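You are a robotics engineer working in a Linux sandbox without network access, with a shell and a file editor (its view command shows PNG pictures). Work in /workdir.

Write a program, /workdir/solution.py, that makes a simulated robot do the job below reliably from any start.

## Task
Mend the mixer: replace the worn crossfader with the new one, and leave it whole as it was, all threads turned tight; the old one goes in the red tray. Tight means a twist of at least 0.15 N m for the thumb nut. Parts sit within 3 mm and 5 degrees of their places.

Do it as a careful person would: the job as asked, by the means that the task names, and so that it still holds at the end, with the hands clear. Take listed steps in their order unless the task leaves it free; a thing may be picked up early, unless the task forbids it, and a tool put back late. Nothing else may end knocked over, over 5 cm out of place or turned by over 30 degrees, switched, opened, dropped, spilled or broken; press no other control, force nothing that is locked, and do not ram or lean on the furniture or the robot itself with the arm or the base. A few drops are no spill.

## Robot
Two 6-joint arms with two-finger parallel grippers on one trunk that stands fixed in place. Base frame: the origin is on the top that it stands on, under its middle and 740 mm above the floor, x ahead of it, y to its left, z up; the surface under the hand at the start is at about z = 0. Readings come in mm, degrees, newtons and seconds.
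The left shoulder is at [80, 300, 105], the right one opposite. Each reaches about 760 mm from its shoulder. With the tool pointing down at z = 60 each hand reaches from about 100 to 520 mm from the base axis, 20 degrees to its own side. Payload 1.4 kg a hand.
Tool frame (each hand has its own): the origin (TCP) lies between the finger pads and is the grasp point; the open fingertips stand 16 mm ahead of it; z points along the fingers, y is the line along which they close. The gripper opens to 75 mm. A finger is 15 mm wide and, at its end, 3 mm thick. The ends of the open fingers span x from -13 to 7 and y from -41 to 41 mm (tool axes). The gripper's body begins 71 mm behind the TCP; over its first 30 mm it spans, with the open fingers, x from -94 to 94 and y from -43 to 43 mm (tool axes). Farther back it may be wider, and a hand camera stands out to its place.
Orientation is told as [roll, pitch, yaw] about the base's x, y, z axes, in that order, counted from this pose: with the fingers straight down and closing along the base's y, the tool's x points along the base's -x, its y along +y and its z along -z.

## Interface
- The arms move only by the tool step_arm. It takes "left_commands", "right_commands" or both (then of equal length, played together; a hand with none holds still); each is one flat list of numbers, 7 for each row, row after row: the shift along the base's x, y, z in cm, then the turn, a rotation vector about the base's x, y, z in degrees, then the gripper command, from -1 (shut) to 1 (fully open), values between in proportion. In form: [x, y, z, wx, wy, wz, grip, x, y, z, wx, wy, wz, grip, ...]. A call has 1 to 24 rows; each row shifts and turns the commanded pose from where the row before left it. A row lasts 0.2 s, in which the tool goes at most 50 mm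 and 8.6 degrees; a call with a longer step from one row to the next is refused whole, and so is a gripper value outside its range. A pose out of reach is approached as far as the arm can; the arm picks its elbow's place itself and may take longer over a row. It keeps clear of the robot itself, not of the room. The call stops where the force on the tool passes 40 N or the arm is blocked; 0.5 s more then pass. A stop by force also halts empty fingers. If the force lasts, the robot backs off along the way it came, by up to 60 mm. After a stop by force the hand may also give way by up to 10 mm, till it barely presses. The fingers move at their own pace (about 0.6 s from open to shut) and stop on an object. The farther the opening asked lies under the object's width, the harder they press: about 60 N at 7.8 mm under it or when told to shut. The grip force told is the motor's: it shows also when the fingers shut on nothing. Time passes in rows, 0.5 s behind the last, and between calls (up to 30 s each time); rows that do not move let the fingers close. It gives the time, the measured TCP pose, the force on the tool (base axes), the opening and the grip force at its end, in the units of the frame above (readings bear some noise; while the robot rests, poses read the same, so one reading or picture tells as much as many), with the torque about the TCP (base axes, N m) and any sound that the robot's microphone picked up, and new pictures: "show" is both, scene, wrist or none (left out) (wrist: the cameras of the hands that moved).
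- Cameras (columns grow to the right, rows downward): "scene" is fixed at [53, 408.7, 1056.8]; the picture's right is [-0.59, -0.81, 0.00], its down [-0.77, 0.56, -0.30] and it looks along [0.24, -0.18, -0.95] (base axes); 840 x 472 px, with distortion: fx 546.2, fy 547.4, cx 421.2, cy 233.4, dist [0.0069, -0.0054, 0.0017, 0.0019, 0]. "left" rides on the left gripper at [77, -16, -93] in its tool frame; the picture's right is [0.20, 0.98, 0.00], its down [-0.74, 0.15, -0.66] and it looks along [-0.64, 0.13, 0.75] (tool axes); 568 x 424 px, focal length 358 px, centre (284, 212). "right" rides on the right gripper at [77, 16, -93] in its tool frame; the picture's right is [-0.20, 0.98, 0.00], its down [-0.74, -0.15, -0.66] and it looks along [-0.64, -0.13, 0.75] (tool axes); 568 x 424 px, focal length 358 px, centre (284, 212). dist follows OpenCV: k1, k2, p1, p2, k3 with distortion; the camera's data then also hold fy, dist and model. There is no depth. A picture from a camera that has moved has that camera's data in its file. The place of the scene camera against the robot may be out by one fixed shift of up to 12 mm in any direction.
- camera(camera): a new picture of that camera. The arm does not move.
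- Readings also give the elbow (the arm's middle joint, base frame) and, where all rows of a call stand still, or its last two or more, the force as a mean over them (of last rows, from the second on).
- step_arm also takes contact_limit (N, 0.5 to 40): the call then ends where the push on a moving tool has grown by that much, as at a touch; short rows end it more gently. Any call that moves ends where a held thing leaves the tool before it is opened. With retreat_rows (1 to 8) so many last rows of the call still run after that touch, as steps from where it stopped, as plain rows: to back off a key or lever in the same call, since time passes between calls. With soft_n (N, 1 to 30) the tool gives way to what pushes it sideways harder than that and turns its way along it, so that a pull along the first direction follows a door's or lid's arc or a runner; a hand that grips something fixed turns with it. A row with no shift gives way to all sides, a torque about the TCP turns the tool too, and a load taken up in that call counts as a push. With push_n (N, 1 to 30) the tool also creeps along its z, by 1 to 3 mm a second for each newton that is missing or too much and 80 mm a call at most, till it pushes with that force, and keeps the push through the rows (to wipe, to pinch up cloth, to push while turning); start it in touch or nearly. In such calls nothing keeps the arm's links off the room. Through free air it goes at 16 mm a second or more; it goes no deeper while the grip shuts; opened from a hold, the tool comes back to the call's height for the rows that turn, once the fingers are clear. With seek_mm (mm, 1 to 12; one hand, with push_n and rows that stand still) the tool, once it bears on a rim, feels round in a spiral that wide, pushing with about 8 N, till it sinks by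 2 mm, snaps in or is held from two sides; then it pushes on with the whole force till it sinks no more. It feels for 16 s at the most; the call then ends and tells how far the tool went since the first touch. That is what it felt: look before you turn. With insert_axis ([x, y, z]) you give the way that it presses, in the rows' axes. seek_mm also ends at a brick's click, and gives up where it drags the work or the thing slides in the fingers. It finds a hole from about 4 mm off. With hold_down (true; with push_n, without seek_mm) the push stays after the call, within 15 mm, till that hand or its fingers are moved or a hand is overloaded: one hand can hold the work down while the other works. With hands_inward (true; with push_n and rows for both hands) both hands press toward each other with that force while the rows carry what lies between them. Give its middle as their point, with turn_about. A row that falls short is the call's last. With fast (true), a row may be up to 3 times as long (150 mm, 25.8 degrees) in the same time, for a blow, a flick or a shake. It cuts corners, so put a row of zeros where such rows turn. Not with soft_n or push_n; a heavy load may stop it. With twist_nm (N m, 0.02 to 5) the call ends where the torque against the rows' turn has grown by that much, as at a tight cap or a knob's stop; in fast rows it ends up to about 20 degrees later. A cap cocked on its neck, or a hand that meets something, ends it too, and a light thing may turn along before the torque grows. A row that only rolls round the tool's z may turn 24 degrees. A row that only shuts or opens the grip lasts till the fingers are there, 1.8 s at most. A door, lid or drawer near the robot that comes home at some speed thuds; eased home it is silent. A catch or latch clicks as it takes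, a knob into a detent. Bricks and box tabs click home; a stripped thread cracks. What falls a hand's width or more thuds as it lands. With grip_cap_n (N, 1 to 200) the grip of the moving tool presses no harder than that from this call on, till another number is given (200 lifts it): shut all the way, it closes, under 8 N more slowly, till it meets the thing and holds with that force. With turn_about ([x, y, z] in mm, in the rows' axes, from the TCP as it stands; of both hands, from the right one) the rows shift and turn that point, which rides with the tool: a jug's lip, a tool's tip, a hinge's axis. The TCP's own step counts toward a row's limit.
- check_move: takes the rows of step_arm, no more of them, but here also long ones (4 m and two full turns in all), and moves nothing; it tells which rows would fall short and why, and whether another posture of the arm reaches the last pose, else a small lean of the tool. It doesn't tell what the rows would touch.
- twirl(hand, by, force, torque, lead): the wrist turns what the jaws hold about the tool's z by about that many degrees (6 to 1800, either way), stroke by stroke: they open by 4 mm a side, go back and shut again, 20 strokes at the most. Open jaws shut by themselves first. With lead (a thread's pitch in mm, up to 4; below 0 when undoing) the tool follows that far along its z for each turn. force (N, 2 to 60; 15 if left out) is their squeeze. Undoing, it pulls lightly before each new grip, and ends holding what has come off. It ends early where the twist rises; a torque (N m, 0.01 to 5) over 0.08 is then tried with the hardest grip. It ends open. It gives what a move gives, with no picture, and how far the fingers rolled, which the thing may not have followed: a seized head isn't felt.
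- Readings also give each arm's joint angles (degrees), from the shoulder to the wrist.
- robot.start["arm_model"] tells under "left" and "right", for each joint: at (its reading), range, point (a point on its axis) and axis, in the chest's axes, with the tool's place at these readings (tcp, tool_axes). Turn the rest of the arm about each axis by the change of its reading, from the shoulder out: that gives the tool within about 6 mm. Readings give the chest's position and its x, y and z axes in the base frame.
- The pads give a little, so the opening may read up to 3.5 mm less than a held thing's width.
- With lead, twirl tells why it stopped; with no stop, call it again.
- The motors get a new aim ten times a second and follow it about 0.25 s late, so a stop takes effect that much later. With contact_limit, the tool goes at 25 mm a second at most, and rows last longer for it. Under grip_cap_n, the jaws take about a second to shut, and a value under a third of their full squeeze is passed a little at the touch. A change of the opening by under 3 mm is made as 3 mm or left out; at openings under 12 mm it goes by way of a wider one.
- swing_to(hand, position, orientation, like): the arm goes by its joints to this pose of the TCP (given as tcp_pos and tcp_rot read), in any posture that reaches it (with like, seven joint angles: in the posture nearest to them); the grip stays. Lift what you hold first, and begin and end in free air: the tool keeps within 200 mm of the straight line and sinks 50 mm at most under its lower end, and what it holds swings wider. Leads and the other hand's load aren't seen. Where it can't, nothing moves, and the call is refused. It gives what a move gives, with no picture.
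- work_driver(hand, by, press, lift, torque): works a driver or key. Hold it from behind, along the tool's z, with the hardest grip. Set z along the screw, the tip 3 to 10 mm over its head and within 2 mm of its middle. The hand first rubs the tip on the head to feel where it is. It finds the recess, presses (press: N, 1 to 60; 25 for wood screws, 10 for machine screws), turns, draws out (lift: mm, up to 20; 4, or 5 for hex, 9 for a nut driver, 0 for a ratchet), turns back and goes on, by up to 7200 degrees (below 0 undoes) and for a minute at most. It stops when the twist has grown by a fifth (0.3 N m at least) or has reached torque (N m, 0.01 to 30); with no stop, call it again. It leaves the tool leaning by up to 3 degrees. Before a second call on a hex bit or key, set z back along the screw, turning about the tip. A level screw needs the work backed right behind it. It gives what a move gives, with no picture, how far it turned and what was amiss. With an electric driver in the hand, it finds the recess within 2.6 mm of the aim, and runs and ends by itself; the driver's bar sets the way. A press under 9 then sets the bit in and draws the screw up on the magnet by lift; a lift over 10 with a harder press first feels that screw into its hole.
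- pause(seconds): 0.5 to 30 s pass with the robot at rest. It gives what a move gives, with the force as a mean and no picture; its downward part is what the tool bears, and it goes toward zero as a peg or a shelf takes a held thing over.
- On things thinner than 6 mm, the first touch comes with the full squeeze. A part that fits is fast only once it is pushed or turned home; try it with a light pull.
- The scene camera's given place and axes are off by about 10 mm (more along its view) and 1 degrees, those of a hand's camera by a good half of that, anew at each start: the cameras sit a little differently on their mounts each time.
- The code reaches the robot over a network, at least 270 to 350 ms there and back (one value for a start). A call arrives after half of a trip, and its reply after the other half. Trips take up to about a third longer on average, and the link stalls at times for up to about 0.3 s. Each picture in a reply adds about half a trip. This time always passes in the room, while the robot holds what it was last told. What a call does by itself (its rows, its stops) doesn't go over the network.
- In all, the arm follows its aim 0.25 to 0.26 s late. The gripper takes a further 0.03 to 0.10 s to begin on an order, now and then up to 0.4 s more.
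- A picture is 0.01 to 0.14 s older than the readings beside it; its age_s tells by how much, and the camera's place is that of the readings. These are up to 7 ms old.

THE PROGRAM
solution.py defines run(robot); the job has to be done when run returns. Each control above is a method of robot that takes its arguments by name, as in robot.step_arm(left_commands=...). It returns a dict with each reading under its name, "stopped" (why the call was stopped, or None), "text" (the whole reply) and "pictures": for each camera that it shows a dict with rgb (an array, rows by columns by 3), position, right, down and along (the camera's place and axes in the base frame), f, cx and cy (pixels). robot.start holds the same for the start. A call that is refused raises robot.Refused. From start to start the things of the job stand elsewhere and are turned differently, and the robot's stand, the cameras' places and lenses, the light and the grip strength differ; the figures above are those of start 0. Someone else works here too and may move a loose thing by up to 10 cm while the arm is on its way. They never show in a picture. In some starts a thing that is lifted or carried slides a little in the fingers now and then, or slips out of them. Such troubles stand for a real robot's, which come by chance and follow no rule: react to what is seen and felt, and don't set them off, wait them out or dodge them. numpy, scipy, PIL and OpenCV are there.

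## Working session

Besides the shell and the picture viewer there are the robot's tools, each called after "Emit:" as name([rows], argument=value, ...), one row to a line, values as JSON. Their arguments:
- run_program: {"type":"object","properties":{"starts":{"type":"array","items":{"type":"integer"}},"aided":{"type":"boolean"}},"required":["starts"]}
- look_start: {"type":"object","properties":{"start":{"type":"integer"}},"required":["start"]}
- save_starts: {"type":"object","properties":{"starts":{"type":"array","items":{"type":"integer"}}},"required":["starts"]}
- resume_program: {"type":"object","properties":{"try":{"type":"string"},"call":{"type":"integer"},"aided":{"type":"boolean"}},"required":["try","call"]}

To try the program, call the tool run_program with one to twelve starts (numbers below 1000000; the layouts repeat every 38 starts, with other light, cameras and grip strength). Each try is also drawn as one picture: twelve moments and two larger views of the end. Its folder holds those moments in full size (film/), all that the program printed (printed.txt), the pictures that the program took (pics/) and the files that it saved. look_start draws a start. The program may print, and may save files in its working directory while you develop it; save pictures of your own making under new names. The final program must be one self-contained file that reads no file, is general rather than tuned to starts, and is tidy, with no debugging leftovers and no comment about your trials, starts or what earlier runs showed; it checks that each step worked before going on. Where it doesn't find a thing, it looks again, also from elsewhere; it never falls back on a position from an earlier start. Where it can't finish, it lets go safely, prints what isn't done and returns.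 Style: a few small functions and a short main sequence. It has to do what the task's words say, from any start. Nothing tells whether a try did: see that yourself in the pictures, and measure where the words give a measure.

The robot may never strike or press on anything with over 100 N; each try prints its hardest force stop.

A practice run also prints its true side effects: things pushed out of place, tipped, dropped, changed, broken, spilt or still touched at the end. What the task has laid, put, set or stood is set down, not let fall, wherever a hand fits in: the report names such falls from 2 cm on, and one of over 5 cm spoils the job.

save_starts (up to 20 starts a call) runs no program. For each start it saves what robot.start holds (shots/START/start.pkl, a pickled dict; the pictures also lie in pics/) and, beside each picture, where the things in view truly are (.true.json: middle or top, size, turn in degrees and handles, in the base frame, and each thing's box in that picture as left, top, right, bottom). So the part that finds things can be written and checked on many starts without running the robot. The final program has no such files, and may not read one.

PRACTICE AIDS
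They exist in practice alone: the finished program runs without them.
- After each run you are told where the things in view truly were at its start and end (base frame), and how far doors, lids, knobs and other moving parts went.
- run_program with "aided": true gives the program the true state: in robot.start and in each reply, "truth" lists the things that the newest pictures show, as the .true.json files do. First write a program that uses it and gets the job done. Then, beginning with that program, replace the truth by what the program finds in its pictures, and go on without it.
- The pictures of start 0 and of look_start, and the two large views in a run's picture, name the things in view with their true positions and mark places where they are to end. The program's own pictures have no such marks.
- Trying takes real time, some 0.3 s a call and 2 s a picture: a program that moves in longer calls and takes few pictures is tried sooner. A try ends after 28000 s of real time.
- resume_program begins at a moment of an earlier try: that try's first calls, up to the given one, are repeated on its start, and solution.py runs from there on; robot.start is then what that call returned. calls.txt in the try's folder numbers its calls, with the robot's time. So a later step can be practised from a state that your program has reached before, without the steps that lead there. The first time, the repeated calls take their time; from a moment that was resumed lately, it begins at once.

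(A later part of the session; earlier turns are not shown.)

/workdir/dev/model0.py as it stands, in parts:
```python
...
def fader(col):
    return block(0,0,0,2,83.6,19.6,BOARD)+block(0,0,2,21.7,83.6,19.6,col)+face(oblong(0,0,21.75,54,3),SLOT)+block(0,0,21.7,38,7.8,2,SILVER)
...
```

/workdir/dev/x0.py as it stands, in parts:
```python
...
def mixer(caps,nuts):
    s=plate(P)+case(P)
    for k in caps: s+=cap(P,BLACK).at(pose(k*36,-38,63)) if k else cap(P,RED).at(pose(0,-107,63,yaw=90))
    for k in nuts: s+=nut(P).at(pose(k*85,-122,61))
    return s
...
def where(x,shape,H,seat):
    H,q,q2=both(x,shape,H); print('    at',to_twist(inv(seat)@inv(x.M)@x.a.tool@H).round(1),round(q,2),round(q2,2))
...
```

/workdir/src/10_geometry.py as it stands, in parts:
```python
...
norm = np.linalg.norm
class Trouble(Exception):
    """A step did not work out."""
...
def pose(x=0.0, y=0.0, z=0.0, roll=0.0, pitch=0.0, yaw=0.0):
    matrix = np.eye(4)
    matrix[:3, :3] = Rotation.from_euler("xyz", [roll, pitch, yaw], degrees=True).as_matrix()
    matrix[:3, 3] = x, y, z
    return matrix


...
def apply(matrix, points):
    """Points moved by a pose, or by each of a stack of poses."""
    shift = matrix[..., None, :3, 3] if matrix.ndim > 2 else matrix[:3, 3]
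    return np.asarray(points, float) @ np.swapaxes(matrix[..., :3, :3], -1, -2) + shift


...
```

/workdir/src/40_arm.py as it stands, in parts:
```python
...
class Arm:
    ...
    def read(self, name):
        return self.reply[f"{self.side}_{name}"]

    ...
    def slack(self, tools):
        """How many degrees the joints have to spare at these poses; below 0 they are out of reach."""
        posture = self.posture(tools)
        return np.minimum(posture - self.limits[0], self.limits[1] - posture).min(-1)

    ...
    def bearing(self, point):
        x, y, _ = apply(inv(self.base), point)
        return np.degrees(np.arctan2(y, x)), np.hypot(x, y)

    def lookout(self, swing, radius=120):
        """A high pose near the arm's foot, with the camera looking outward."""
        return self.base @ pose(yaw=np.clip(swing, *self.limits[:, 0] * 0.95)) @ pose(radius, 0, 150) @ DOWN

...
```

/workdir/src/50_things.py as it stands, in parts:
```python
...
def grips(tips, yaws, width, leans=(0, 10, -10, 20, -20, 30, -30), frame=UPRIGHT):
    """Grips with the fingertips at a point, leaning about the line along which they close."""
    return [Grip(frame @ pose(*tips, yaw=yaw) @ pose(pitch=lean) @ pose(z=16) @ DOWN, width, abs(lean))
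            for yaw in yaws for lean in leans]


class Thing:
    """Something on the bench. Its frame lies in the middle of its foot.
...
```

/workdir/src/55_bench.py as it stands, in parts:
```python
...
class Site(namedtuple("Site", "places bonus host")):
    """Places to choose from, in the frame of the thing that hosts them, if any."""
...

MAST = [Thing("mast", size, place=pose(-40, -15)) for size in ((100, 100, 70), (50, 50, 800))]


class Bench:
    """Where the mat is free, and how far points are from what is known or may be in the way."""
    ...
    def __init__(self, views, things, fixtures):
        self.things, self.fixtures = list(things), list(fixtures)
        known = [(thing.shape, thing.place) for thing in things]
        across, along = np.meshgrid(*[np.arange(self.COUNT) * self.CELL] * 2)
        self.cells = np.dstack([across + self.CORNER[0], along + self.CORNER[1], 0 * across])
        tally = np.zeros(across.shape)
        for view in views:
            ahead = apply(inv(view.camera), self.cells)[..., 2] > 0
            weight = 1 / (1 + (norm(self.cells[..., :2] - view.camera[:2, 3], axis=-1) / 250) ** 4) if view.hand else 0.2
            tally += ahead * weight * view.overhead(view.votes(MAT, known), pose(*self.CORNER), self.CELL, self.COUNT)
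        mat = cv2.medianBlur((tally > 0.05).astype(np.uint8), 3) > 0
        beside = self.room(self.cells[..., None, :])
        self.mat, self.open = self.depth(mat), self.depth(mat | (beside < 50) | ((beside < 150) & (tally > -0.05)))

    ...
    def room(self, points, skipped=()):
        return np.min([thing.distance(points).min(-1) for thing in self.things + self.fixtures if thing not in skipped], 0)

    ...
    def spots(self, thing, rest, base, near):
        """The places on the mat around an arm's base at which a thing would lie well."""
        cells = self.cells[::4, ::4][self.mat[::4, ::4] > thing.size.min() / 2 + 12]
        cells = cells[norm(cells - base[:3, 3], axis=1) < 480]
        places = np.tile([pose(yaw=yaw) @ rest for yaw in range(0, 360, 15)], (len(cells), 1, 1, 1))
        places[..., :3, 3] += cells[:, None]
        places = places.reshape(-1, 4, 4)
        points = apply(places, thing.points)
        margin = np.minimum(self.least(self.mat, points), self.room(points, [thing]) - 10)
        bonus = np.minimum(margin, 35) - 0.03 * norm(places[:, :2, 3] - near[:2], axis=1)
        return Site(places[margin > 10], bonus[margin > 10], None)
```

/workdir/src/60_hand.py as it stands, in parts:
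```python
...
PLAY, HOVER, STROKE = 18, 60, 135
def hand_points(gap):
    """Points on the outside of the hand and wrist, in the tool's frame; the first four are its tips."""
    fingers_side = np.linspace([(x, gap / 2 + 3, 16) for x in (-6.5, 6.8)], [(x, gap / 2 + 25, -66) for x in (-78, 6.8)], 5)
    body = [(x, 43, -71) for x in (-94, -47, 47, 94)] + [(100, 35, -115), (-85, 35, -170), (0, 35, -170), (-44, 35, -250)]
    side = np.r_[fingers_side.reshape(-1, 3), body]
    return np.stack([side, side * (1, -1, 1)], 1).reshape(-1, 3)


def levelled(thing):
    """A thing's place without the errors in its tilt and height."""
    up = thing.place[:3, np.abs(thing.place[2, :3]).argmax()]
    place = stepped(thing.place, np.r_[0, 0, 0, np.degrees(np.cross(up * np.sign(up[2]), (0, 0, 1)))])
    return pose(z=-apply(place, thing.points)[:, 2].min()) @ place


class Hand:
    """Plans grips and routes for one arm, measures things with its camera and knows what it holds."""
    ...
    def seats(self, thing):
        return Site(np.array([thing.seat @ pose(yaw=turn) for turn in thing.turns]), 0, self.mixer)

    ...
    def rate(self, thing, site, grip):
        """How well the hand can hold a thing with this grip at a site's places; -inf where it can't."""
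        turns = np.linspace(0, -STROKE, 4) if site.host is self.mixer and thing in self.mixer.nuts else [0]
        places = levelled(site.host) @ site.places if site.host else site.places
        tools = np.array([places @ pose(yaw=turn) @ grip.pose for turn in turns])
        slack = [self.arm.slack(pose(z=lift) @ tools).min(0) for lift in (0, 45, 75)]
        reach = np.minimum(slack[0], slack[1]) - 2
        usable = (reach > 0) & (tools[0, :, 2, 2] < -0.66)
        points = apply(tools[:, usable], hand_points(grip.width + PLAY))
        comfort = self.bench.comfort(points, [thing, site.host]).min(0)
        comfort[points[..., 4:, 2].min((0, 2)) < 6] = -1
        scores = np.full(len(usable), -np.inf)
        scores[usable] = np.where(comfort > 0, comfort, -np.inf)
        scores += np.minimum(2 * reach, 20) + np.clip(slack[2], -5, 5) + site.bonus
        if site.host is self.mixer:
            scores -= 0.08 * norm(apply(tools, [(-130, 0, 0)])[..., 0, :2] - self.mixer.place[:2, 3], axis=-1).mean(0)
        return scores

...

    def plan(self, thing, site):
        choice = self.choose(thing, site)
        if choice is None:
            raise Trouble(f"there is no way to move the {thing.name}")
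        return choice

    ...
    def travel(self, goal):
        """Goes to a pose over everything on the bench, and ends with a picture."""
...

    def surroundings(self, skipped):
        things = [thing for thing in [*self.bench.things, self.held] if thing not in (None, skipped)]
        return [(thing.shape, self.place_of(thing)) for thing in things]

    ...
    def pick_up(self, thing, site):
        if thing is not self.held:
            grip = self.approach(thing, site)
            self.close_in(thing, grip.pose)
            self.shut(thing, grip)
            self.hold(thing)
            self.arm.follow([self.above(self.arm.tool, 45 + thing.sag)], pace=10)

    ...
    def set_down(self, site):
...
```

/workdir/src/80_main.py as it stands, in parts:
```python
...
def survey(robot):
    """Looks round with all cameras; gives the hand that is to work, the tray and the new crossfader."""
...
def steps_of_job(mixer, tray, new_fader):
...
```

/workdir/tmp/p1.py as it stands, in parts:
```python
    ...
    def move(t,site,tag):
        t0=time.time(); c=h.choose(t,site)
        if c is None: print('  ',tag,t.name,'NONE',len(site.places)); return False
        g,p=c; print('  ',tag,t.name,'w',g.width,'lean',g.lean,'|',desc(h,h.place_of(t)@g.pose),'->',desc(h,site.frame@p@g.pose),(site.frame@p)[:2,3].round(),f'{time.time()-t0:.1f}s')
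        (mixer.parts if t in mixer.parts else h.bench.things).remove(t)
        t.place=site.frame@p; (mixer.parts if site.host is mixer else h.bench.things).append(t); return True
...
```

```bash
cd /workdir && cat src/70_job.py src/80_main.py; cat tmp/p1.py; cat dev/off.py
```

```text
# ---------------------------------------------------------------- the steps of the job

THREAD, LEAD = 6.2, STROKE / 360


def stand_up(hand, fader):
    """Stands the crossfader up by its lever, after moving it to where the hand has room for that."""
    lever = next(grip for grip in fader.grips if grip.width < 10)
    for _ in range(4):
        if hand.held is None and fader.place[2, 2] > 0.9:
            return
        site = hand.spots(fader, pose(z=1.4, roll=-8))
        if hand.choose(fader, site) is None:
            site = hand.spots(fader, LYING)
            site = site._replace(bonus=hand.rate(fader, site, lever))
        hand.pick_up(fader, site)
        hand.set_down(site)
    raise Trouble("the new crossfader does not stand")


def pull_off(hand, part, site):
    """Pulls a cap or the crossfader out of its seat and sets it down."""
    if part in hand.mixer.parts:
        grip = hand.approach(part, site)
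        hand.close_in(part, grip.pose)
        hand.shut(part, grip)
        start = hand.arm.tool[2, 3]
        if hand.push(8, 80, lambda lag: hand.arm.tool[2, 3] > start + 12) is None or not hand.grips_it():
            raise Trouble(f"the {part.name} does not come off")
        hand.hold(part)
    if part is hand.held:
        hand.set_down(site)


def stroke(start, end, centre, lead):
    """The steps that turn the tool about a nut from one pose to another, and along its thread."""
    angle = to_twist(end @ inv(start))[5]
    arc = [turned(start, centre, angle * share) for share in np.linspace(0, 1, 19)]
    rest = step_between(arc[-1], end) + (0, 0, lead, 0, 0, 0)
    return [step_between(a, b) + rest / 18 for a, b in zip(arc, arc[1:])]


def stroke_ends(hand, nut, grip):
    """Measures the hand's pose at both ends of a stroke, and leaves it at the clockwise one."""
    hand.close_in(nut, grip.pose)
    first, centre = hand.arm.tool, hand.place_of(nut)[:3, 3]
    hand.arm.run(stroke(first, hand.place_of(nut) @ pose(yaw=-STROKE) @ grip.pose, centre, 0))
    hand.close_in(nut, pose(yaw=-STROKE) @ grip.pose, (0, 0, 0))
    return hand.arm.tool, first, centre


def unscrew(hand, nut, site):
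    arm = hand.arm
    if nut in hand.mixer.parts:
        grip = hand.approach(nut, site)
        start, end, centre = stroke_ends(hand, nut, grip)
        for count in range(1, 37):
            hand.grip, arm.opening, lead = grip, 0, min(LEAD, THREAD - nut.raised)
            arm.run([STILL] + stroke(start, end, centre, lead), grip_cap_n=200)
            nut.raised += lead
            if not hand.grips_it():
                raise Trouble(f"the fingers lost the {nut.name}")
            if lead < LEAD and count % 2:
                if arm.rise(14) > 8:
                    break
                arm.rise(-14)
            arm.opening = grip.width + PLAY
            arm.run([STILL] + stroke(end, start, centre, 0))
        else:
            raise Trouble(f"the {nut.name} does not come off")
        hand.hold(nut)
    if nut is hand.held:
        hand.set_down(site)


def lift_off(hand, plate, site):
    if plate in hand.mixer.parts:
        hand.pick_up(plate, site)
    if plate is hand.held:
        hand.set_down(site)


def align(hand, seat, heights):
    """Holds a part right over a seat; at the greater heights it hangs aside, to show what is under it."""
    part = hand.held
    for height in heights:
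        aside = -hand.grip.pose[:2, 3] * np.clip(height - part.entry, 0, 20) / 55
        goal = hand.mixer.place @ seat @ pose(*aside, height) @ inv(hand.in_hand)
        hand.arm.follow([goal], look=True, settle=True, pace=12)
        hand.track(part)
        hand.inspect()
        miss = apply(inv(hand.mixer.place @ seat) @ hand.place_of(part), part.points) - part.points - (0, 0, part.entry)
        if np.abs(miss[:, :2]).max() < 0.6 and np.abs(miss[:, 2]).max() < 2:
            return


def lower_into_seat(hand, part, depth):
    """Takes a part and lets it down onto its seat, circling a little where it catches."""
    arm, site = hand.arm, hand.seats(part)
    hand.pick_up(part, site)
    seat = hand.carry(site)
    align(hand, seat, [part.entry + extra for extra in (20, 10, 0, 0, 0, 0)])
    hanging = hand.place_of(part)
    arm.rise(-depth - 4 - part.sag, pace=3)
    for radius in (3, 4.5, 6, None):
        sunk = apply(hanging, part.points)[:, 2] - apply(hand.place_of(part), part.points)[:, 2]
        if sunk.mean() > depth - 5 and np.ptp(sunk) < 10:
            return
        if radius:
            angles = np.linspace(0, 4 * np.pi, 23)
            circling = np.c_[np.cos(angles), np.sin(angles), np.zeros((23, 3)), 0.4 * np.sin(2.5 * angles)] * radius
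            arm.run(list(np.diff(np.r_[[STILL], circling, [STILL]], axis=0)))
    raise Trouble(f"the {part.name} does not go onto its seat")


def press_on(hand, part):
    lower_into_seat(hand, part, part.entry - 1)
    hand.arm.sounds = ""
    lag = hand.push(-5, 65, lambda lag: "snap" in hand.arm.sounds)
    if lag is None:
        raise Trouble(f"the {part.name} does not click home")
    hand.arm.rise(-lag)
    hand.let_go(seated=True)


def lay_on(hand, plate):
    lower_into_seat(hand, plate, plate.entry)
    hand.let_go(seated=True)


def turned(tool, centre, angle):
    return pose(*centre, yaw=angle) @ pose(*-centre) @ tool


def tighten(arm, centre, idle):
    """Turns the gripped nut on in small steps; tells whether the twist rose well over 0.15 N m."""
    credit = 0
    for _ in range(12):
        step = step_between(arm.tool, turned(arm.tool, centre, -3))
        arm.run([step, STILL, STILL])
        credit += max(arm.read("torque")[2] - idle - 0.15, 0)
        if credit > 0.25:
            arm.run([-step])
            return True
    return False


def screw_on(hand, nut):
    arm, idle = hand.arm, [0.05]
    if nut not in hand.mixer.parts:
        lower_into_seat(hand, nut, nut.entry - THREAD)
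        centre, nut.raised = hand.place_of(nut)[:3, 3], THREAD - LEAD
        arm.run(stroke(arm.tool, turned(arm.tool, centre, -STROKE), centre, 2), grip_cap_n=25)
        hand.let_go(seated=True)
    grip = hand.approach(nut, hand.seats(nut))
    for _ in range(5):
        end, start, centre = stroke_ends(hand, nut, grip)
        for _ in range(22):
            arm.opening = grip.width + PLAY
            arm.run([STILL] + stroke(end, start, centre, 0))
            arm.opening, lead = 0, min(LEAD, nut.raised)
            if not arm.play([STILL] + stroke(start, end, centre, -lead), grip_cap_n=25, twist_nm=0.2):
                break
            nut.raised -= lead
            idle.append(arm.read("torque")[2])
        hand.shut(nut, grip)
        if tighten(arm, centre, np.median(idle)):
            nut.raised = 0
            return hand.let_go()
        arm.set_opening(grip.width + PLAY)
    raise Trouble(f"the {nut.name} does not get tight")


# ---------------------------------------------------------------- the job

def discover(robot, arms, views, thing):
    """Finds a thing in the views so far, or else in more of them."""
    for swings in ((), (60, 20, 0), (100, -20, 0)):
        if swings:
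            views += [view for arm in arms for view in arm.scan(swings)] + [scene_view(robot)]
        thing.place = find(views, thing)
        if thing.place is not None:
            return thing
    raise Trouble(f"the {thing.name} is not to be seen")


def scene_view(robot):
    return View(robot.camera(camera="scene")["pictures"]["scene"])


def survey(robot):
    """Looks round with all cameras; gives the hand that is to work, the tray and the new crossfader."""
    arms, views = [Arm(robot, "left"), Arm(robot, "right")], [View(robot.start["pictures"]["scene"])]
    for arm in arms:
        own = [arm.view(), *arm.scan((0, 80, 40))]
        arm.calibrate(own)
        views += own
    views.append(scene_view(robot))
    mixer = discover(robot, arms, views, Mixer())
    plate = apply(mixer.place, (0, -90, 0))
    arm, idle = sorted(arms, key=lambda arm: arm.bearing(plate)[1])
    views += idle.scan([0]) + arm.scan((120, 155, -114, -76, -38))
    views.append(scene_view(robot))
    tray = discover(robot, arms, views, Thing("red tray", (150, 110, 25), shape=tray_shape(), tint=RED))
    fader = discover(robot, arms, views, crossfader("new crossfader", BLUE, BLUE))
    robot_parts = [*MAST, Thing("foot", (110, 110, 150), place=arm.base), Thing("arm", (260, 120, 600), place=idle.base @ pose(70))]
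    hand = Hand(arm, Bench(views, [mixer, tray, fader], robot_parts), mixer)
    swing, radius = arm.bearing(plate)
    hand.travel(arm.lookout(swing, np.clip(radius - 90, 120, 290)))
    hand.locate(mixer)
    return hand, tray, fader


def park(hand, part, take_off):
    """Takes a part off and sets it on the mat, clear of the room that the face plate will need."""
    plate = hand.mixer.plate
    kept = Thing("room for the plate", plate.size + (20, 20, 0))
    if part is not plate:
        kept.place = hand.plan(plate, hand.spots(plate))[1]
        hand.bench.fixtures.append(kept)
    site = hand.spots(part)
    hand.bench.fixtures = [thing for thing in hand.bench.fixtures if thing is not kept]
    take_off(hand, part, site)


def scrap(hand, fader, tray):
    places = [pose(x, 0, 4, yaw=yaw) for x in (-15, 0, 15) for yaw in range(0, 360, 15)]
    places = np.array(places)
    pull_off(hand, fader, Site(places, 10 * np.abs(places[:, 0, 0]) - 0.3 * np.abs(places[:, 0, 3]), tray))


def steps_of_job(mixer, tray, new_fader):
    return [(stand_up, new_fader),
            *((park, part, pull_off) for part in mixer.caps),
            *((park, part, unscrew) for part in mixer.nuts),
            (park, mixer.plate, lift_off),
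            (scrap, mixer.fader, tray),
            (press_on, new_fader),
            (lay_on, mixer.plate),
            *((screw_on, part) for part in mixer.nuts),
            *((press_on, part) for part in mixer.caps)]


def attempt(hand, step, part, *more):
    for tries_left in (3, 2, 1, 0):
        try:
            return step(hand, part, *more)
        except Trouble as trouble:
            if not tries_left:
                raise
            print(f"{step.__name__} {part.name}: {trouble}; trying again")
            hand.recover()


def withdraw(hand):
    if hand.held and hand.grips_it():
        hand.set_down(hand.spots(hand.held))
    hand.let_go()
    hand.travel(hand.arm.lookout(0))


def run(robot):
    hand, tray, new_fader = survey(robot)
    try:
        for step in steps_of_job(hand.mixer, tray, new_fader):
            attempt(hand, *step)
        print("The mixer is mended.")
    except Trouble as trouble:
        print(f"Not done: {trouble}.")
    withdraw(hand)
import sys; sys.path.insert(0,'/workdir/dev')
from off import *
def desc(h,T): 
    p=h.arm.posture(T); s,r=h.arm.bearing(T[:3,3]); return f'r{r:.0f} s{s:.0f} roll{p[5]:.0f} sl{h.arm.slack(T):.0f}'
for s in list(map(int,sys.argv[1:])) or STARTS:
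    log,arms,views=survey_views(s); th=truths(log)
    mixer,tray,fader=things=[Mixer(),Thing('tray',(150,110,25),shape=tray_shape(),tint=RED),crossfader('new',BLUE,BLUE)]
    for t,n in zip(things,('scratch mixer','red tray','new crossfader')): t.place=pose(*th[n]['centre'][:2],yaw=th[n]['yaw'])
    fader.place=fader.place@pose(yaw=180)@pose(0,-8)@LYING
    arm,idle=sorted(arms.values(),key=lambda a:a.bearing(apply(mixer.place,(0,-90,0)))[1])
    parts=[*MAST, Thing("foot", (110, 110, 150), place=arm.base), Thing("arm", (260, 120, 600), place=idle.base @ pose(70))]
    h=Hand(arm,Bench(views,things,parts),mixer); print('==',s,arm.side)
    def move(t,site,tag):
        t0=time.time(); c=h.choose(t,site)
        if c is None: print('  ',tag,t.name,'NONE',len(site.places)); return False
        g,p=c; print('  ',tag,t.name,'w',g.width,'lean',g.lean,'|',desc(h,h.place_of(t)@g.pose),'->',desc(h,site.frame@p@g.pose),(site.frame@p)[:2,3].round(),f'{time.time()-t0:.1f}s')
        (mixer.parts if t in mixer.parts else h.bench.things).remove(t)
        t.place=site.frame@p; (mixer.parts if site.host is mixer else h.bench.things).append(t); return True
    lever=next(g for g in fader.grips if g.width<10)
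    if not move(fader,h.spots(fader,pose(z=1.4,roll=-8)),'up'):
        site=h.spots(fader,LYING); site=site._replace(bonus=h.rate(fader,site,lever)); move(fader,site,'shift'); move(fader,h.spots(fader,pose(z=1.4,roll=-8)),'up')
    fader.place=levelled(fader)
    for p in mixer.caps+mixer.nuts+[mixer.plate]:
        try: park(h,p,lambda h,p,site:move(p,site,'park'))
        except Trouble as e: print('  ',e)
    G['pull_off']=lambda h,p,site:move(p,site,'scrap'); scrap(h,mixer.fader,tray)
    for p in [fader,mixer.plate]+mixer.nuts+mixer.caps:
        if p not in mixer.parts: move(p,h.seats(p),'fit')
import pickle, glob, os, sys, time
import numpy as np, cv2
G={}
for f in sorted(glob.glob('/workdir/src/*.py')): exec(compile(open(f).read(),f,'exec'),G)
globals().update({k:v for k,v in G.items() if not k.startswith('__')})
np.set_printoptions(suppress=True,linewidth=200,precision=2)
STARTS=[0,1,8,12,19,21,22,24,25,31,32,37]
class Fake:
    def __init__(s,start): s.start=start
def survey_log(s): return pickle.load(open(f'/workdir/runs/018_start{s}/log.pkl','rb'))
def truths(log):
    th={}
    for r in log: th.update({t['name']:t for t in r['truth']})
    return th
def survey_views(s):
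    log=survey_log(s); views=[View(log[0]['pictures']['scene'])]; arms={}
    for side in ('left','right'):
        a=arms[side]=Arm(Fake(log[0]),side); vs=[]
        for r in log:
            if side in r['pictures']: a.reply=r; vs.append(a.view())
        a.calibrate(vs[:4]); views+=vs
    return log,arms,views
```

```bash
cd /workdir && cat dev/t_survey.py && time python3 tmp/p1.py 0 31 37 2>&1 | head -80
```

```text
import pickle
def run(robot):
    log=[robot.start]
    th={t['name']:t for t in robot.start['truth']}
    arms=[Arm(robot,s) for s in('left','right')]
    def sweep(a,swings):
        for s in swings:
            try: a.follow(a.swept(a.tool,a.lookout(s*a.inward)),look=True)
            except Trouble as e: print('BUMP',a.side,s,e)
            log.append(a.reply)
    for a in arms:
        a.follow(a.swept(a.tool,a.lookout(a.posture(a.tool)[0])))
        sweep(a,(0,40,80))
    for r in log: th.update({t['name']:t for t in r['truth']})
    m=th['scratch mixer']; c=apply(pose(*m['centre'],yaw=m['yaw']),[0,-90,0])
    a=min(arms,key=lambda a:norm(c[:2]-a.base[:2,3]))
    sweep(a,(120,155,-38,-76,-114))
    pickle.dump(log,open('log.pkl','wb'))
== 0 left
   up new NONE 8662
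   shift new w 21.4 lean 0 | r186 s-6 roll34 sl37 -> r189 s-87 roll-35 sl37 [72. 92.] 0.1s
   up new w 7.8 lean 37 | r184 s-77 roll-74 sl21 -> r169 s-34 roll84 sl26 [200. 200.] 0.2s
   park left cap w 23.4 lean 20 | r399 s-35 roll34 sl34 -> r144 s-76 roll-82 sl26 [100. 160.] 0.2s
   park right cap w 23.4 lean 10 | r366 s-44 roll23 sl26 -> r221 s10 roll-33 sl41 [280. 340.] 0.3s
   park red cap w 13.5 lean 20 | r322 s-33 roll36 sl38 -> r144 s14 roll-81 sl26 [200. 340.] 0.2s
   park left nut w 23.4 lean 30 | r369 s-23 roll-79 sl25 -> r161 s-102 roll77 sl25 [ 20. 140.] 0.3s
   park right nut w 23.4 lean 0 | r272 s-47 roll-60 sl22 -> r206 s29 roll-94 sl24 [240. 400.] 0.3s
   park face plate w 11.6 lean 10 | r319 s-52 roll16 sl30 -> r424 s-75 roll-88 sl24 [140. -20.] 0.0s
   scrap worn crossfader w 19.1 lean 0 | r326 s-34 roll-49 sl24 -> r343 s11 roll56 sl30 [396. 368.] 0.0s
   fit new NONE 2
   fit face plate w 11.6 lean 10 | r424 s-75 roll-88 sl24 -> r319 s-52 roll16 sl30 [343.  89.] 0.0s
   fit left nut w 23.4 lean 30 | r161 s-102 roll77 sl25 -> r369 s-23 roll-79 sl25 [406. 163.] 0.2s
   fit right nut w 23.4 lean 0 | r206 s29 roll-26 sl37 -> r272 s-47 roll-60 sl22 [247. 102.] 0.2s
   fit left cap w 23.4 lean 20 | r144 s-76 roll-82 sl26 -> r399 s-35 roll34 sl34 [390.  67.] 0.0s
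   fit right cap w 23.4 lean 10 | r221 s10 roll-33 sl41 -> r366 s-44 roll23 sl26 [323.  42.] 0.0s
   fit red cap w 13.5 lean 20 | r144 s14 roll-81 sl26 -> r322 s-33 roll36 sl38 [332. 119.] 0.0s
== 31 left
   up new NONE 6648
   shift new NONE 6830
   up new NONE 6648
   park left cap w 23.4 lean 10 | r328 s-48 roll48 sl26 -> r201 s-96 roll-77 sl37 [ 40. 100.] 0.1s
   park right cap w 13.5 lean 0 | r278 s-57 roll-43 sl21 -> r330 s-14 roll14 sl31 [380. 220.] 0.1s
   park red cap w 13.5 lean 0 | r259 s-41 roll49 sl22 -> r260 s0 roll0 sl36 [320. 300.] 0.1s
   park left nut w 23.4 lean 10 | r326 s-31 roll-51 sl26 -> r439 s-5 roll9 sl31 [500. 260.] 0.4s
   park right nut w 23.4 lean 0 | r183 s-52 roll-36 sl21 -> r340 s0 roll13 sl29 [400. 300.] 0.4s
   park face plate w 11.6 lean 0 | r220 s-64 roll28 sl23 -> r364 s-148 roll-67 sl30 [-160.  140.] 0.0s
   scrap worn crossfader w 19.1 lean 10 | r257 s-42 roll-31 sl35 -> r460 s-24 roll32 sl24 [482. 111.] 0.0s
   fit new NONE 2
   fit face plate w 11.6 lean 0 | r364 s-148 roll-67 sl30 -> r220 s-64 roll28 sl23 [250.  97.] 0.0s
   fit left nut w 23.4 lean 10 | r439 s-5 roll9 sl31 -> r326 s-31 roll-51 sl26 [341. 132.] 0.2s
   fit right nut w 23.4 lean 0 | r340 s0 roll13 sl29 -> r183 s-52 roll-36 sl21 [173. 156.] 0.3s
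   fit left cap w 23.4 lean 10 | r201 s-96 roll-77 sl37 -> r328 s-48 roll48 sl26 [281.  56.] 0.0s
   fit right cap w 13.5 lean 0 | r330 s-14 roll14 sl31 -> r278 s-57 roll-43 sl21 [210.  66.] 0.0s
   fit red cap w 13.5 lean 0 | r260 s0 roll0 sl36 -> r259 s-41 roll49 sl22 [255. 129.] 0.0s
== 37 right
   up new w 7.8 lean 37 | r144 s128 roll-11 sl15 -> r463 s-10 roll-38 sl56 [ 520. -380.] 0.2s
   park left cap w 13.5 lean 10 | r369 s14 roll-103 sl15 -> r392 s-15 roll94 sl24 [ 440. -400.] 0.3s
   park right cap w 13.5 lean 20 | r345 s25 roll79 sl23 -> r245 s56 roll106 sl12 [ 200. -100.] 0.3s
   park red cap w 23.4 lean 30 | r420 s23 roll-88 sl23 -> r173 s57 roll-43 sl29 [ 160. -160.] 0.3s
   park left nut w 23.4 lean 30 | r464 s11 roll-75 sl16 -> r176 s-29 roll-88 sl30 [ 220. -380.] 0.4s
   park right nut w 23.4 lean 30 | r418 s33 roll-68 sl27 -> r257 s-34 roll-71 sl41 [ 280. -440.] 0.4s
   park face plate w 11.6 lean 10 | r363 s34 roll-4 sl28 -> r428 s158 roll36 sl17 [-260.  -80.] 0.0s
   scrap worn crossfader w 19.1 lean 20 | r421 s23 roll76 sl22 -> r443 s-37 roll-14 sl45 [ 417. -571.] 0.0s
   fit new w 19.1 lean 10 | r465 s-10 roll49 sl22 -> r422 s22 roll72 sl19 [ 452. -143.] 0.0s
   fit face plate w 11.6 lean 10 | r428 s158 roll36 sl17 -> r363 s34 roll-4 sl28 [ 427. -163.] 0.0s
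   fit left nut w 23.4 lean 30 | r178 s-29 roll-105 sl13 -> r464 s11 roll-75 sl16 [ 516. -201.] 0.2s
   fit right nut w 23.4 lean 30 | r257 s-34 roll-71 sl41 -> r418 s33 roll-68 sl27 [412. -67.] 0.2s
   fit left cap w 13.5 lean 10 | r392 s-15 roll94 sl24 -> r369 s14 roll-103 sl15 [ 420. -214.] 0.0s
   fit right cap w 13.5 lean 20 | r245 s56 roll106 sl12 -> r345 s25 roll79 sl23 [ 376. -157.] 0.0s
   fit red cap w 23.4 lean 30 | r173 s57 roll-43 sl29 -> r420 s23 roll-88 sl23 [ 452. -143.] 0.0s
real	0m44.296s
user	0m40.799s
sys	0m3.763s
```

View /workdir/start0/pics/000_scene.png

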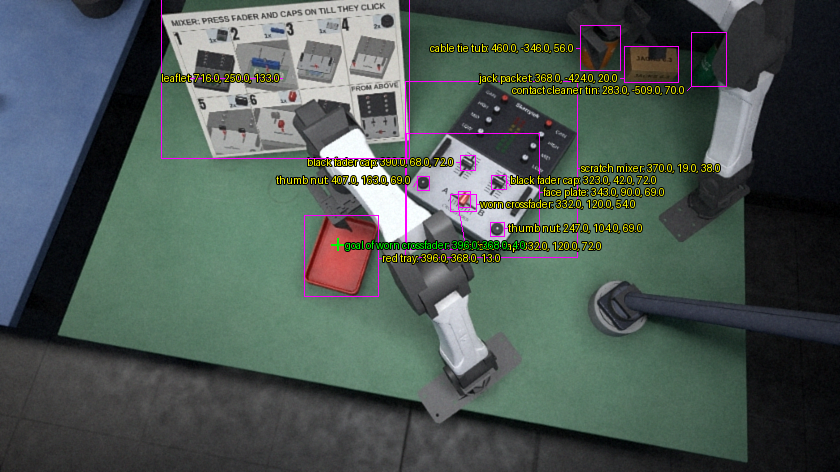

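```bash
cd /workdir && python3 - <<'E'
import re
def sub(f,a,b,n=1):
    s=open(f).read(); assert s.count(a)>=1,(f,a); open(f,'w').write(s.replace(a,b)) 
f='src/60_hand.py'
s=open(f).read()
a=s.index('        slack = [self.arm.slack(pose(z=lift) @ tools)'); b=s.index('    def plan(self, thing, site):')
s=s[:a]+'''        slack = [self.arm.slack(pose(z=lift) @ tools) for lift in (0, 20, 45, 75)]
        reach = np.min([*slack[0], *slack[1], slack[2][0]], 0) - 2
        usable = (reach > 0) & (tools[0, :, 2, 2] < -0.66)
        points = apply(tools[:, usable], hand_points(grip.width + PLAY))
        comfort = np.minimum(self.bench.comfort(points, [thing, site.host]), 2 * self.bench.room(points[..., 16:, :], [thing]) - 8)
        comfort[points[..., 4:, 2].min(-1) < 6] = -1
        scores = np.full(len(usable), -np.inf)
        scores[usable] = np.where(comfort.min(0) > 0, comfort.min(0), -np.inf)
        scores += np.minimum(3 * reach, 15) + np.clip(slack[3][0], -2, 2) + site.bonus - 0.25 * grip.lean
        if site.host is self.mixer:
            scores -= 0.06 * norm(apply(tools, [(-130, 0, 0)])[..., 0, :2] - self.mixer.place[:2, 3], axis=-1).mean(0)
        return scores

    def before(self, thing, site, later):
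        """A site whose places also count by how well the thing can go on from them to a later one."""
        ways = sorted(((self.rate(thing, later, grip).max(initial=-np.inf), k) for k, grip in enumerate(thing.grips)), reverse=True)
        bonus = np.max([score + self.rate(thing, site, thing.grips[k]) for score, k in ways[:6]], 0)
        return Site(site.places[bonus > -np.inf], (bonus - ways[0][0])[bonus > -np.inf], None)

    def choose(self, thing, site):
        """The grip and the place of a site that suit each other best, or None."""
        if thing is self.held:
            ways = [(0, self.grip)]
        else:
            source = Site(thing.seat[None], 0, self.mixer) if thing in self.mixer.parts else Site(levelled(thing)[None], 0, None)
            ways = [(self.rate(thing, source, grip)[0], grip) for grip in thing.grips]
        best, limit = (-np.inf, None), 42 + np.max(site.bonus, initial=-99)
        for score, grip in sorted(ways, key=lambda way: -way[0]):
            if score + limit - 0.25 * grip.lean > best[0] + 1 and len(site.places):
                scores = score + self.rate(thing, site, grip)
                best = max(best, (scores.max(), (grip, site.places[scores.argmax()])), key=lambda option: option[0])
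        return best[1]

'''+s[b:]
open(f,'w').write(s)
sub('src/55_bench.py','self.things, self.fixtures = list(things), list(fixtures)','self.things, self.fixtures = things, fixtures')
sub('src/55_bench.py','''        bonus = np.minimum(margin, 35) - 0.03 * norm(places[:, :2, 3] - near[:2], axis=1)
''','''        cramped = np.maximum(200 - norm(places[:, :2, 3] - base[:2, 3], axis=1), 0)
        bonus = np.minimum(margin, 35) - 0.03 * norm(places[:, :2, 3] - near[:2], axis=1) - 0.1 * cramped
''')
sub('src/55_bench.py','''MAST = [Thing("mast", size, place=pose(-40, -15)) for size in ((100, 100, 70), (50, 50, 800))]
''','''def robot_parts(arm, other):
    """What one arm has to keep clear of: the camera's mast, its own foot and the other arm at rest."""
    mast = [Thing("mast", size, place=pose(-40, -15)) for size in ((100, 100, 70), (50, 50, 800))]
    return mast + [Thing("foot", (110, 110, 150), place=arm.base), Thing("arm", (260, 120, 600), place=other.base @ pose(70))]
''')
f='src/70_job.py'
s=open(f).read()
a=s.index('def stand_up'); b=s.index('def pull_off')
s=s[:a]+'''def way_to_stand(hand, helper, fader):
    """The hand and the site for the next move that gets the crossfader to stand in the working hand's reach."""
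    standing = hand.before(fader, hand.spots(fader, pose(z=1.4, roll=-8)), hand.seats(fader))
    lying = hand.before(fader, hand.spots(fader, LYING), standing)
    for worker, site in ((hand, standing), (hand, lying), (helper, standing), (helper, lying), (helper, helper.spots(fader, LYING))):
        if worker.choose(fader, site):
            return worker, site
    raise Trouble(f"there is no way to stand the {fader.name} up")


def stand_up(hand, fader, helper):
    """Stands the crossfader up by its lever, after moving it to where the hand has room for that."""
    for _ in range(5):
        if hand.held is None and fader.place[2, 2] > 0.9 and hand.choose(fader, hand.seats(fader)):
            return
        worker, site = way_to_stand(hand, helper, fader)
        if worker is helper:
            hand.rest()
        worker.pick_up(fader, site)
        worker.set_down(site)
        if worker is helper:
            helper.rest()
    raise Trouble(f"the {fader.name} does not stand")


'''+s[b:]
open(f,'w').write(s)
sub('src/60_hand.py','''    def surroundings(self, skipped):''','''    def rest(self):
        self.travel(self.arm.lookout(0))

    def surroundings(self, skipped):''')
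f='src/80_main.py'
s=open(f).read()
a=s.index('    robot_parts = [*MAST'); b=s.index('    swing, radius = arm.bearing(plate)')
s=s[:a]+'''    things = [mixer, tray, fader]
    hand, helper = (Hand(a, Bench(views, things, robot_parts(a, b)), mixer) for a, b in ((arm, idle), (idle, arm)))
'''+s[b:]
s=s.replace('return hand, tray, fader','return hand, helper, tray, fader').replace('def steps_of_job(mixer, tray, new_fader):\n    return [(stand_up, new_fader),','def steps_of_job(helper, tray, new_fader):\n    mixer = helper.mixer\n    return [(stand_up, new_fader, helper),')
s=s.replace('hand, tray, new_fader = survey(robot)','hand, helper, tray, new_fader = survey(robot)').replace('steps_of_job(hand.mixer, tray','steps_of_job(helper, tray').replace('    hand.travel(hand.arm.lookout(0))\n','    hand.rest()\n')
open(f,'w').write(s)
f='tmp/p1.py'
s=open(f).read()
a=s.index('    parts=[*MAST'); b=s.index('    def move')
s=s[:a]+"    h,hp=(Hand(a,Bench(views,things,robot_parts(a,b)),mixer) for a,b in ((arm,idle),(idle,arm))); print('==',s,arm.side)\n"+s[b:]
s=s.replace("def move(t,site,tag):","def move(t,site,tag,h=h):")
a=s.index('    lever=next'); b=s.index('    for p in mixer.caps+')
s=s[:a]+'''    for _ in range(4):
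        if fader.place[2,2]>.9: break
        try: w,site=way_to_stand(h,hp,fader)
        except Trouble as e: print('  ',e); break
        move(fader,site,'up '+w.arm.side,w); fader.place=levelled(fader)
'''+s[b:]
s=s.replace("    for p in [fader,mixer.plate]+mixer.nuts+mixer.caps:","    for p in [fader,mixer.plate]+mixer.nuts+mixer.caps:")
open(f,'w').write(s)
E
(python3 tmp/p1.py 0 1 8 12 19 21 > tmp/pa.txt 2>&1 & python3 tmp/p1.py 22 24 25 31 32 37 > tmp/pb.txt 2>&1; wait); cat tmp/pa.txt tmp/pb.txt | grep -v "fit \(left\|right\|red\|face\).* w "
```

```text
== 0 left
   there is no way to stand the new up
   park left cap w 23.4 lean 10 | r401 s-35 roll32 sl22 -> r171 s-36 roll-62 sl31 [200. 200.] 0.3s
   park right cap w 13.5 lean 0 | r368 s-45 roll108 sl10 -> r209 s17 roll-91 sl27 [260. 360.] 0.6s
   park red cap w 13.5 lean 0 | r326 s-34 roll31 sl18 -> r161 s-60 roll-75 sl30 [140. 160.] 1.1s
   park left nut w 23.4 lean 10 | r369 s-22 roll-41 sl24 -> r468 s12 roll41 sl22 [520. 400.] 0.6s
   park right nut w 23.4 lean 0 | r272 s-47 roll-60 sl22 -> r244 s35 roll4 sl36 [260. 440.] 2.2s
   park face plate w 11.6 lean 0 | r321 s-52 roll15 sl19 -> r236 s-79 roll76 sl37 [140. -20.] 0.1s
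   scrap worn crossfader w 19.1 lean 0 | r326 s-34 roll-49 sl24 -> r343 s11 roll-111 sl7 [396. 368.] 0.1s
   fit new NONE 2
== 1 left
   up right new w 21.4 lean 0 | r266 s73 roll-32 sl36 -> r210 s57 roll-96 sl22 [ 163. -109.] 0.3s
   up right new w 21.4 lean 0 | r203 s65 roll69 sl37 -> r203 s65 roll69 sl37 [ 163. -109.] 0.4s
   up right new w 21.4 lean 0 | r203 s65 roll69 sl37 -> r203 s65 roll69 sl37 [ 163. -109.] 0.4s
   up right new w 21.4 lean 0 | r203 s65 roll69 sl37 -> r203 s65 roll69 sl37 [ 163. -109.] 0.5s
   park left cap w 23.4 lean 0 | r285 s-34 roll13 sl20 -> r197 s24 roll-69 sl36 [240. 380.] 0.7s
   park right cap w 23.4 lean 0 | r275 s-48 roll1 sl21 -> r197 s-114 roll83 sl35 [-20. 120.] 0.6s
   park red cap w 13.5 lean 0 | r210 s-38 roll9 sl22 -> r213 s41 roll22 sl37 [220. 440.] 0.4s
   park left nut w 23.4 lean 0 | r228 s-16 roll-23 sl22 -> r420 s-93 roll67 sl22 [  40. -120.] 1.0s
   park right nut w 23.4 lean 0 | r197 s-63 roll-106 sl12 -> r198 s-135 roll77 sl25 [-80. 160.] 0.7s
   park face plate w 11.6 lean 0 | r281 s-21 roll25 sl22 -> r414 s41 roll-31 sl20 [460. 540.] 0.1s
   scrap worn crossfader w 19.1 lean 0 | r210 s-38 roll89 sl26 -> r338 s8 roll33 sl29 [395. 347.] 0.1s
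   fit new NONE 2
== 8 right
   there is no way to stand the new up
   park left cap w 23.4 lean 0 | r266 s3 roll-41 sl22 -> r269 s-42 roll3 sl35 [ 260. -480.] 0.3s
   park right cap w 23.4 lean 0 | r323 s-6 roll-50 sl19 -> r354 s-43 roll2 sl28 [ 320. -540.] 0.2s
   park red cap w 13.5 lean 0 | r256 s-14 roll-56 sl22 -> r354 s43 roll-2 sl28 [320. -60.] 0.2s
   park left nut w 23.4 lean 10 | r174 s-5 roll-91 sl19 -> r187 s-41 roll3 sl29 [ 200. -420.] 0.9s
   park right nut w 23.4 lean 0 | r330 s-23 roll-110 sl8 -> r472 s-36 roll109 sl9 [ 440. -580.] 1.0s
   park face plate w 11.6 lean 0 | r206 s9 roll-34 sl23 -> r387 s83 roll-20 sl24 [200. 100.] 0.1s
   scrap worn crossfader w 19.1 lean 0 | r256 s-14 roll22 sl27 -> r206 s61 roll69 sl35 [ 161. -120.] 0.1s
   fit new NONE 2
== 12 left
   up right new w 21.4 lean 10 | r369 s47 roll-52 sl36 -> r423 s79 roll62 sl28 [157. 131.] 0.2s
   up right new w 21.4 lean 10 | r423 s79 roll62 sl28 -> r423 s79 roll62 sl28 [157. 131.] 0.2s
   up right new w 21.4 lean 10 | r423 s79 roll62 sl28 -> r423 s79 roll62 sl28 [157. 131.] 0.2s
   up right new w 21.4 lean 10 | r423 s79 roll62 sl28 -> r423 s79 roll62 sl28 [157. 131.] 0.2s
   park left cap w 23.4 lean 0 | r275 s-4 roll31 sl21 -> r198 s45 roll-0 sl37 [200. 440.] 0.2s
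   park right cap w 23.4 lean 0 | r240 s-18 roll18 sl22 -> r278 s-60 roll0 sl35 [200.  60.] 0.2s
   park red cap w 13.5 lean 0 | r198 s-1 roll32 sl21 -> r200 s-90 roll-78 sl36 [ 60. 100.] 0.2s
   park left nut w 23.4 lean 0 | r251 s17 roll-29 sl22 -> r267 s-77 roll24 sl35 [120.  40.] 0.4s
   park right nut w 23.4 lean 20 | r144 s-22 roll-63 sl15 -> r344 s-69 roll-53 sl20 [180. -20.] 0.5s
   park face plate w 11.6 lean 0 | r293 s9 roll42 sl22 -> r366 s34 roll-110 sl8 [420. 580.] 0.1s
   scrap worn crossfader w 19.1 lean 0 | r198 s-1 roll-43 sl27 -> r466 s11 roll104 sl14 [518. 388.] 0.1s
   fit new NONE 2
== 19 left
   up right new w 7.8 lean 37 | r181 s91 roll-76 sl20 -> r455 s105 roll-84 sl26 [-60. 140.] 0.1s
   park left cap w 23.4 lean 0 | r313 s-44 roll39 sl19 -> r261 s-4 roll9 sl36 [320. 280.] 0.2s
   park right cap w 23.4 lean 0 | r268 s-56 roll28 sl21 -> r362 s-6 roll-46 sl29 [420. 260.] 0.4s
   park red cap w 13.5 lean 0 | r239 s-39 roll42 sl22 -> r405 s-20 roll36 sl22 [440. 160.] 0.2s
   park left nut w 23.4 lean 10 | r298 s-27 roll-27 sl30 -> r204 s-102 roll-83 sl35 [ 20. 100.] 1.1s
   park right nut w 23.4 lean 0 | r171 s-54 roll-33 sl20 -> r181 s-6 roll-5 sl37 [240. 280.] 0.7s
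   park face plate w 11.6 lean 0 | r216 s-65 roll19 sl23 -> r274 s-148 roll98 sl16 [-260.  120.] 0.1s
   scrap worn crossfader w 19.1 lean 10 | r241 s-39 roll-31 sl21 -> r500 s-31 roll-108 sl10 [490.  42.] 0.1s
   fit new w 19.1 lean 0 | r200 s-127 roll-31 sl36 -> r239 s-39 roll-35 sl28 [245. 149.] 0.0s
== 21 left
   up right new w 21.4 lean 0 | r331 s69 roll48 sl32 -> r419 s77 roll-53 sl21 [148. 128.] 0.2s
   up right new w 21.4 lean 0 | r419 s77 roll-53 sl21 -> r419 s77 roll-53 sl21 [148. 128.] 0.2s
   up right new w 21.4 lean 0 | r419 s77 roll-53 sl21 -> r419 s77 roll-53 sl21 [148. 128.] 0.2s
   up right new w 21.4 lean 0 | r419 s77 roll-53 sl21 -> r419 s77 roll-53 sl21 [148. 128.] 0.2s
   park left cap w 23.4 lean 0 | r241 s-3 roll29 sl22 -> r200 s-90 roll108 sl10 [ 60. 100.] 0.2s
   park right cap w 23.4 lean 0 | r208 s-20 roll15 sl22 -> r263 s-81 roll20 sl36 [100.  40.] 0.4s
   park red cap w 13.5 lean 10 | r166 s-1 roll26 sl15 -> r424 s-49 roll107 sl11 [340. -20.] 0.2s
   park left nut w 23.4 lean 0 | r218 s20 roll-14 sl22 -> r402 s-63 roll111 sl7 [240. -60.] 1.0s
   park right nut NONE 5768
   park face plate w 11.6 lean 0 | r259 s11 roll42 sl23 -> r355 s37 roll-20 sl28 [420. 460.] 0.1s
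   scrap worn crossfader w 19.1 lean 30 | r159 s-2 roll-66 sl30 -> r549 s0 roll7 sl37 [617. 301.] 0.1s
   fit new NONE 2
== 22 right
   up left new w 21.4 lean 20 | r425 s-78 roll72 sl19 -> r385 s-61 roll74 sl27 [246. -50.] 0.1s
   up left new w 21.4 lean 10 | r386 s-65 roll-93 sl25 -> r386 s-65 roll-93 sl25 [246. -50.] 0.1s
   up left new w 21.4 lean 10 | r386 s-65 roll-93 sl25 -> r386 s-65 roll-93 sl25 [246. -50.] 0.2s
   up left new w 21.4 lean 10 | r386 s-65 roll-93 sl25 -> r386 s-65 roll-93 sl25 [246. -50.] 0.1s
   park left cap w 13.5 lean 0 | r314 s14 roll-105 sl13 -> r181 s96 roll-85 sl32 [  40. -120.] 1.1s
   park right cap w 13.5 lean 10 | r293 s28 roll78 sl23 -> r458 s-0 roll-44 sl25 [ 520. -300.] 1.7s
   park red cap w 23.4 lean 0 | r368 s24 roll-97 sl18 -> r200 s127 roll-44 sl37 [ -60. -140.] 1.8s
   park left nut w 23.4 lean 10 | r408 s12 roll-38 sl20 -> r440 s95 roll-53 sl27 [ 20. 140.] 2.4s
   park right nut w 23.4 lean 0 | r373 s37 roll-98 sl18 -> r216 s146 roll22 sl31 [-120. -180.] 5.3s
   park face plate w 11.6 lean 0 | r317 s39 roll1 sl19 -> r331 s79 roll-36 sl31 [200.  80.] 0.1s
   scrap worn crossfader w 19.1 lean 0 | r368 s24 roll-97 sl21 -> r412 s-20 roll42 sl20 [ 447. -440.] 0.1s
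   fit new NONE 2
== 24 right
   up right new w 7.8 lean 37 | r433 s-19 roll89 sl29 -> r301 s-31 roll14 sl27 [ 320. -460.] 0.1s
   park left cap w 13.5 lean 0 | r314 s19 roll51 sl20 -> r215 s-22 roll19 sl37 [ 260. -380.] 0.2s
   park right cap w 23.4 lean 10 | r356 s9 roll-41 sl25 -> r200 s54 roll95 sl23 [ 180. -140.] 0.3s
   park red cap w 13.5 lean 0 | r283 s6 roll-41 sl21 -> r213 s-41 roll3 sl37 [ 220. -440.] 0.3s
   park left nut w 23.4 lean 0 | r217 s18 roll-68 sl22 -> r234 s70 roll-56 sl37 [140. -80.] 0.5s
   park right nut w 23.4 lean 0 | r342 s-6 roll-96 sl20 -> r306 s79 roll-23 sl33 [120.   0.] 0.5s
   park face plate w 11.6 lean 0 | r261 s27 roll-22 sl22 -> r381 s-33 roll-72 sl28 [ 440. -580.] 0.1s
   scrap worn crossfader w 19.1 lean 0 | r283 s6 roll38 sl26 -> r366 s60 roll-47 sl27 [243.  17.] 0.1s
   fit new w 19.1 lean 0 | r305 s-32 roll-69 sl34 -> r283 s6 roll38 sl26 [ 342. -272.] 0.1s
== 25 right
   up left new w 21.4 lean 10 | r430 s-81 roll-56 sl28 -> r330 s-67 roll51 sl40 [170. -14.] 0.2s
   up left new w 21.4 lean 0 | r332 s-67 roll47 sl32 -> r332 s-67 roll47 sl32 [170. -14.] 0.1s
   up left new w 21.4 lean 0 | r332 s-67 roll47 sl32 -> r332 s-67 roll47 sl32 [170. -14.] 0.1s
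   up left new w 21.4 lean 0 | r332 s-67 roll47 sl32 -> r332 s-67 roll47 sl32 [170. -14.] 0.1s
   park left cap w 13.5 lean 0 | r328 s13 roll-112 sl6 -> r422 s-5 roll-46 sl20 [ 480. -340.] 0.6s
   park right cap w 13.5 lean 0 | r300 s25 roll65 sl21 -> r372 s54 roll21 sl26 [280.   0.] 0.3s
   park red cap w 23.4 lean 0 | r376 s23 roll-103 sl15 -> r399 s72 roll-86 sl28 [180.  80.] 0.4s
   park left nut w 23.4 lean 20 | r423 s12 roll-60 sl23 -> r477 s-1 roll-61 sl27 [ 540. -300.] 0.6s
   park right nut w 23.4 lean 20 | r368 s35 roll-36 sl36 -> r465 s-12 roll-12 sl44 [ 520. -400.] 0.9s
   park face plate w 11.6 lean 0 | r315 s36 roll-5 sl19 -> r299 s155 roll-22 sl15 [-220.  -80.] 0.1s
   scrap worn crossfader w 19.1 lean 0 | r376 s23 roll-103 sl15 -> r448 s-29 roll-97 sl20 [ 451. -519.] 0.1s
   fit new NONE 2
== 31 left
   there is no way to stand the new up
   park left cap w 23.4 lean 0 | r329 s-48 roll45 sl18 -> r322 s-7 roll-20 sl32 [380. 260.] 0.2s
   park right cap w 23.4 lean 0 | r278 s-57 roll35 sl21 -> r408 s-11 roll-111 sl7 [460. 220.] 0.3s
   park red cap w 13.5 lean 0 | r259 s-41 roll49 sl22 -> r260 s0 roll13 sl36 [320. 300.] 0.5s
   park left nut w 23.4 lean 10 | r325 s-31 roll-36 sl28 -> r201 s-96 roll-77 sl37 [ 40. 100.] 1.2s
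   park right nut w 23.4 lean 0 | r183 s-52 roll-36 sl21 -> r462 s-5 roll-105 sl13 [520. 260.] 0.9s
   park face plate w 11.6 lean 0 | r220 s-64 roll28 sl23 -> r364 s-148 roll-67 sl30 [-160.  140.] 0.1s
   scrap worn crossfader w 19.1 lean 0 | r259 s-41 roll-29 sl27 -> r462 s-24 roll103 sl15 [482. 111.] 0.1s
   fit new NONE 2
== 32 left
   up right new w 7.8 lean 37 | r189 s77 roll-84 sl17 -> r455 s106 roll85 sl25 [-60. 140.] 0.2s
   park left cap w 23.4 lean 0 | r250 s-23 roll62 sl22 -> r388 s-12 roll72 sl28 [440. 220.] 0.2s
   park right cap w 23.4 lean 0 | r184 s-30 roll52 sl20 -> r464 s-7 roll107 sl11 [520. 240.] 0.2s
   park red cap w 13.5 lean 10 | r200 s-8 roll66 sl20 -> r201 s-97 roll78 sl35 [ 40. 100.] 0.2s
   park left nut w 23.4 lean 0 | r285 s-3 roll-13 sl21 -> r456 s-52 roll108 sl10 [340. -60.] 1.1s
   park right nut w 23.4 lean 10 | r117 s-2 roll-27 sl13 -> r474 s-68 roll104 sl14 [ 240. -140.] 0.5s
   park face plate w 11.6 lean 0 | r299 s-14 roll71 sl22 -> r264 s-142 roll-58 sl36 [-240.  120.] 0.1s
   scrap worn crossfader w 19.1 lean 10 | r203 s-7 roll-3 sl20 -> r494 s-28 roll-101 sl17 [494.  62.] 0.1s
   fit new w 19.1 lean 0 | r200 s-127 roll-56 sl36 -> r200 s-7 roll-3 sl27 [259. 275.] 0.1s
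== 37 right
   up right new w 7.8 lean 37 | r144 s128 roll-11 sl15 -> r198 s-38 roll-95 sl23 [ 220. -420.] 0.2s
   park left cap w 13.5 lean 0 | r370 s13 roll-108 sl10 -> r427 s-11 roll-51 sl19 [ 480. -380.] 0.4s
   park right cap w 13.5 lean 0 | r346 s24 roll69 sl18 -> r379 s-18 roll110 sl8 [ 420. -420.] 0.4s
   park red cap w 23.4 lean 20 | r421 s23 roll-92 sl20 -> r230 s53 roll-46 sl29 [ 200. -120.] 0.8s
   park left nut w 23.4 lean 30 | r464 s11 roll-75 sl16 -> r271 s69 roll10 sl32 [160. -40.] 1.0s
   park right nut w 23.4 lean 10 | r420 s33 roll-48 sl17 -> r447 s-21 roll-6 sl29 [ 480. -460.] 1.6s
   park face plate w 11.6 lean 10 | r363 s34 roll-4 sl28 -> r428 s158 roll36 sl17 [-260.  -80.] 0.1s
   scrap worn crossfader w 19.1 lean 10 | r422 s22 roll72 sl19 -> r445 s-37 roll-14 sl28 [ 417. -571.] 0.1s
   fit new w 19.1 lean 10 | r202 s-37 roll17 sl29 -> r422 s22 roll-96 sl22 [ 452. -143.] 0.0s
```

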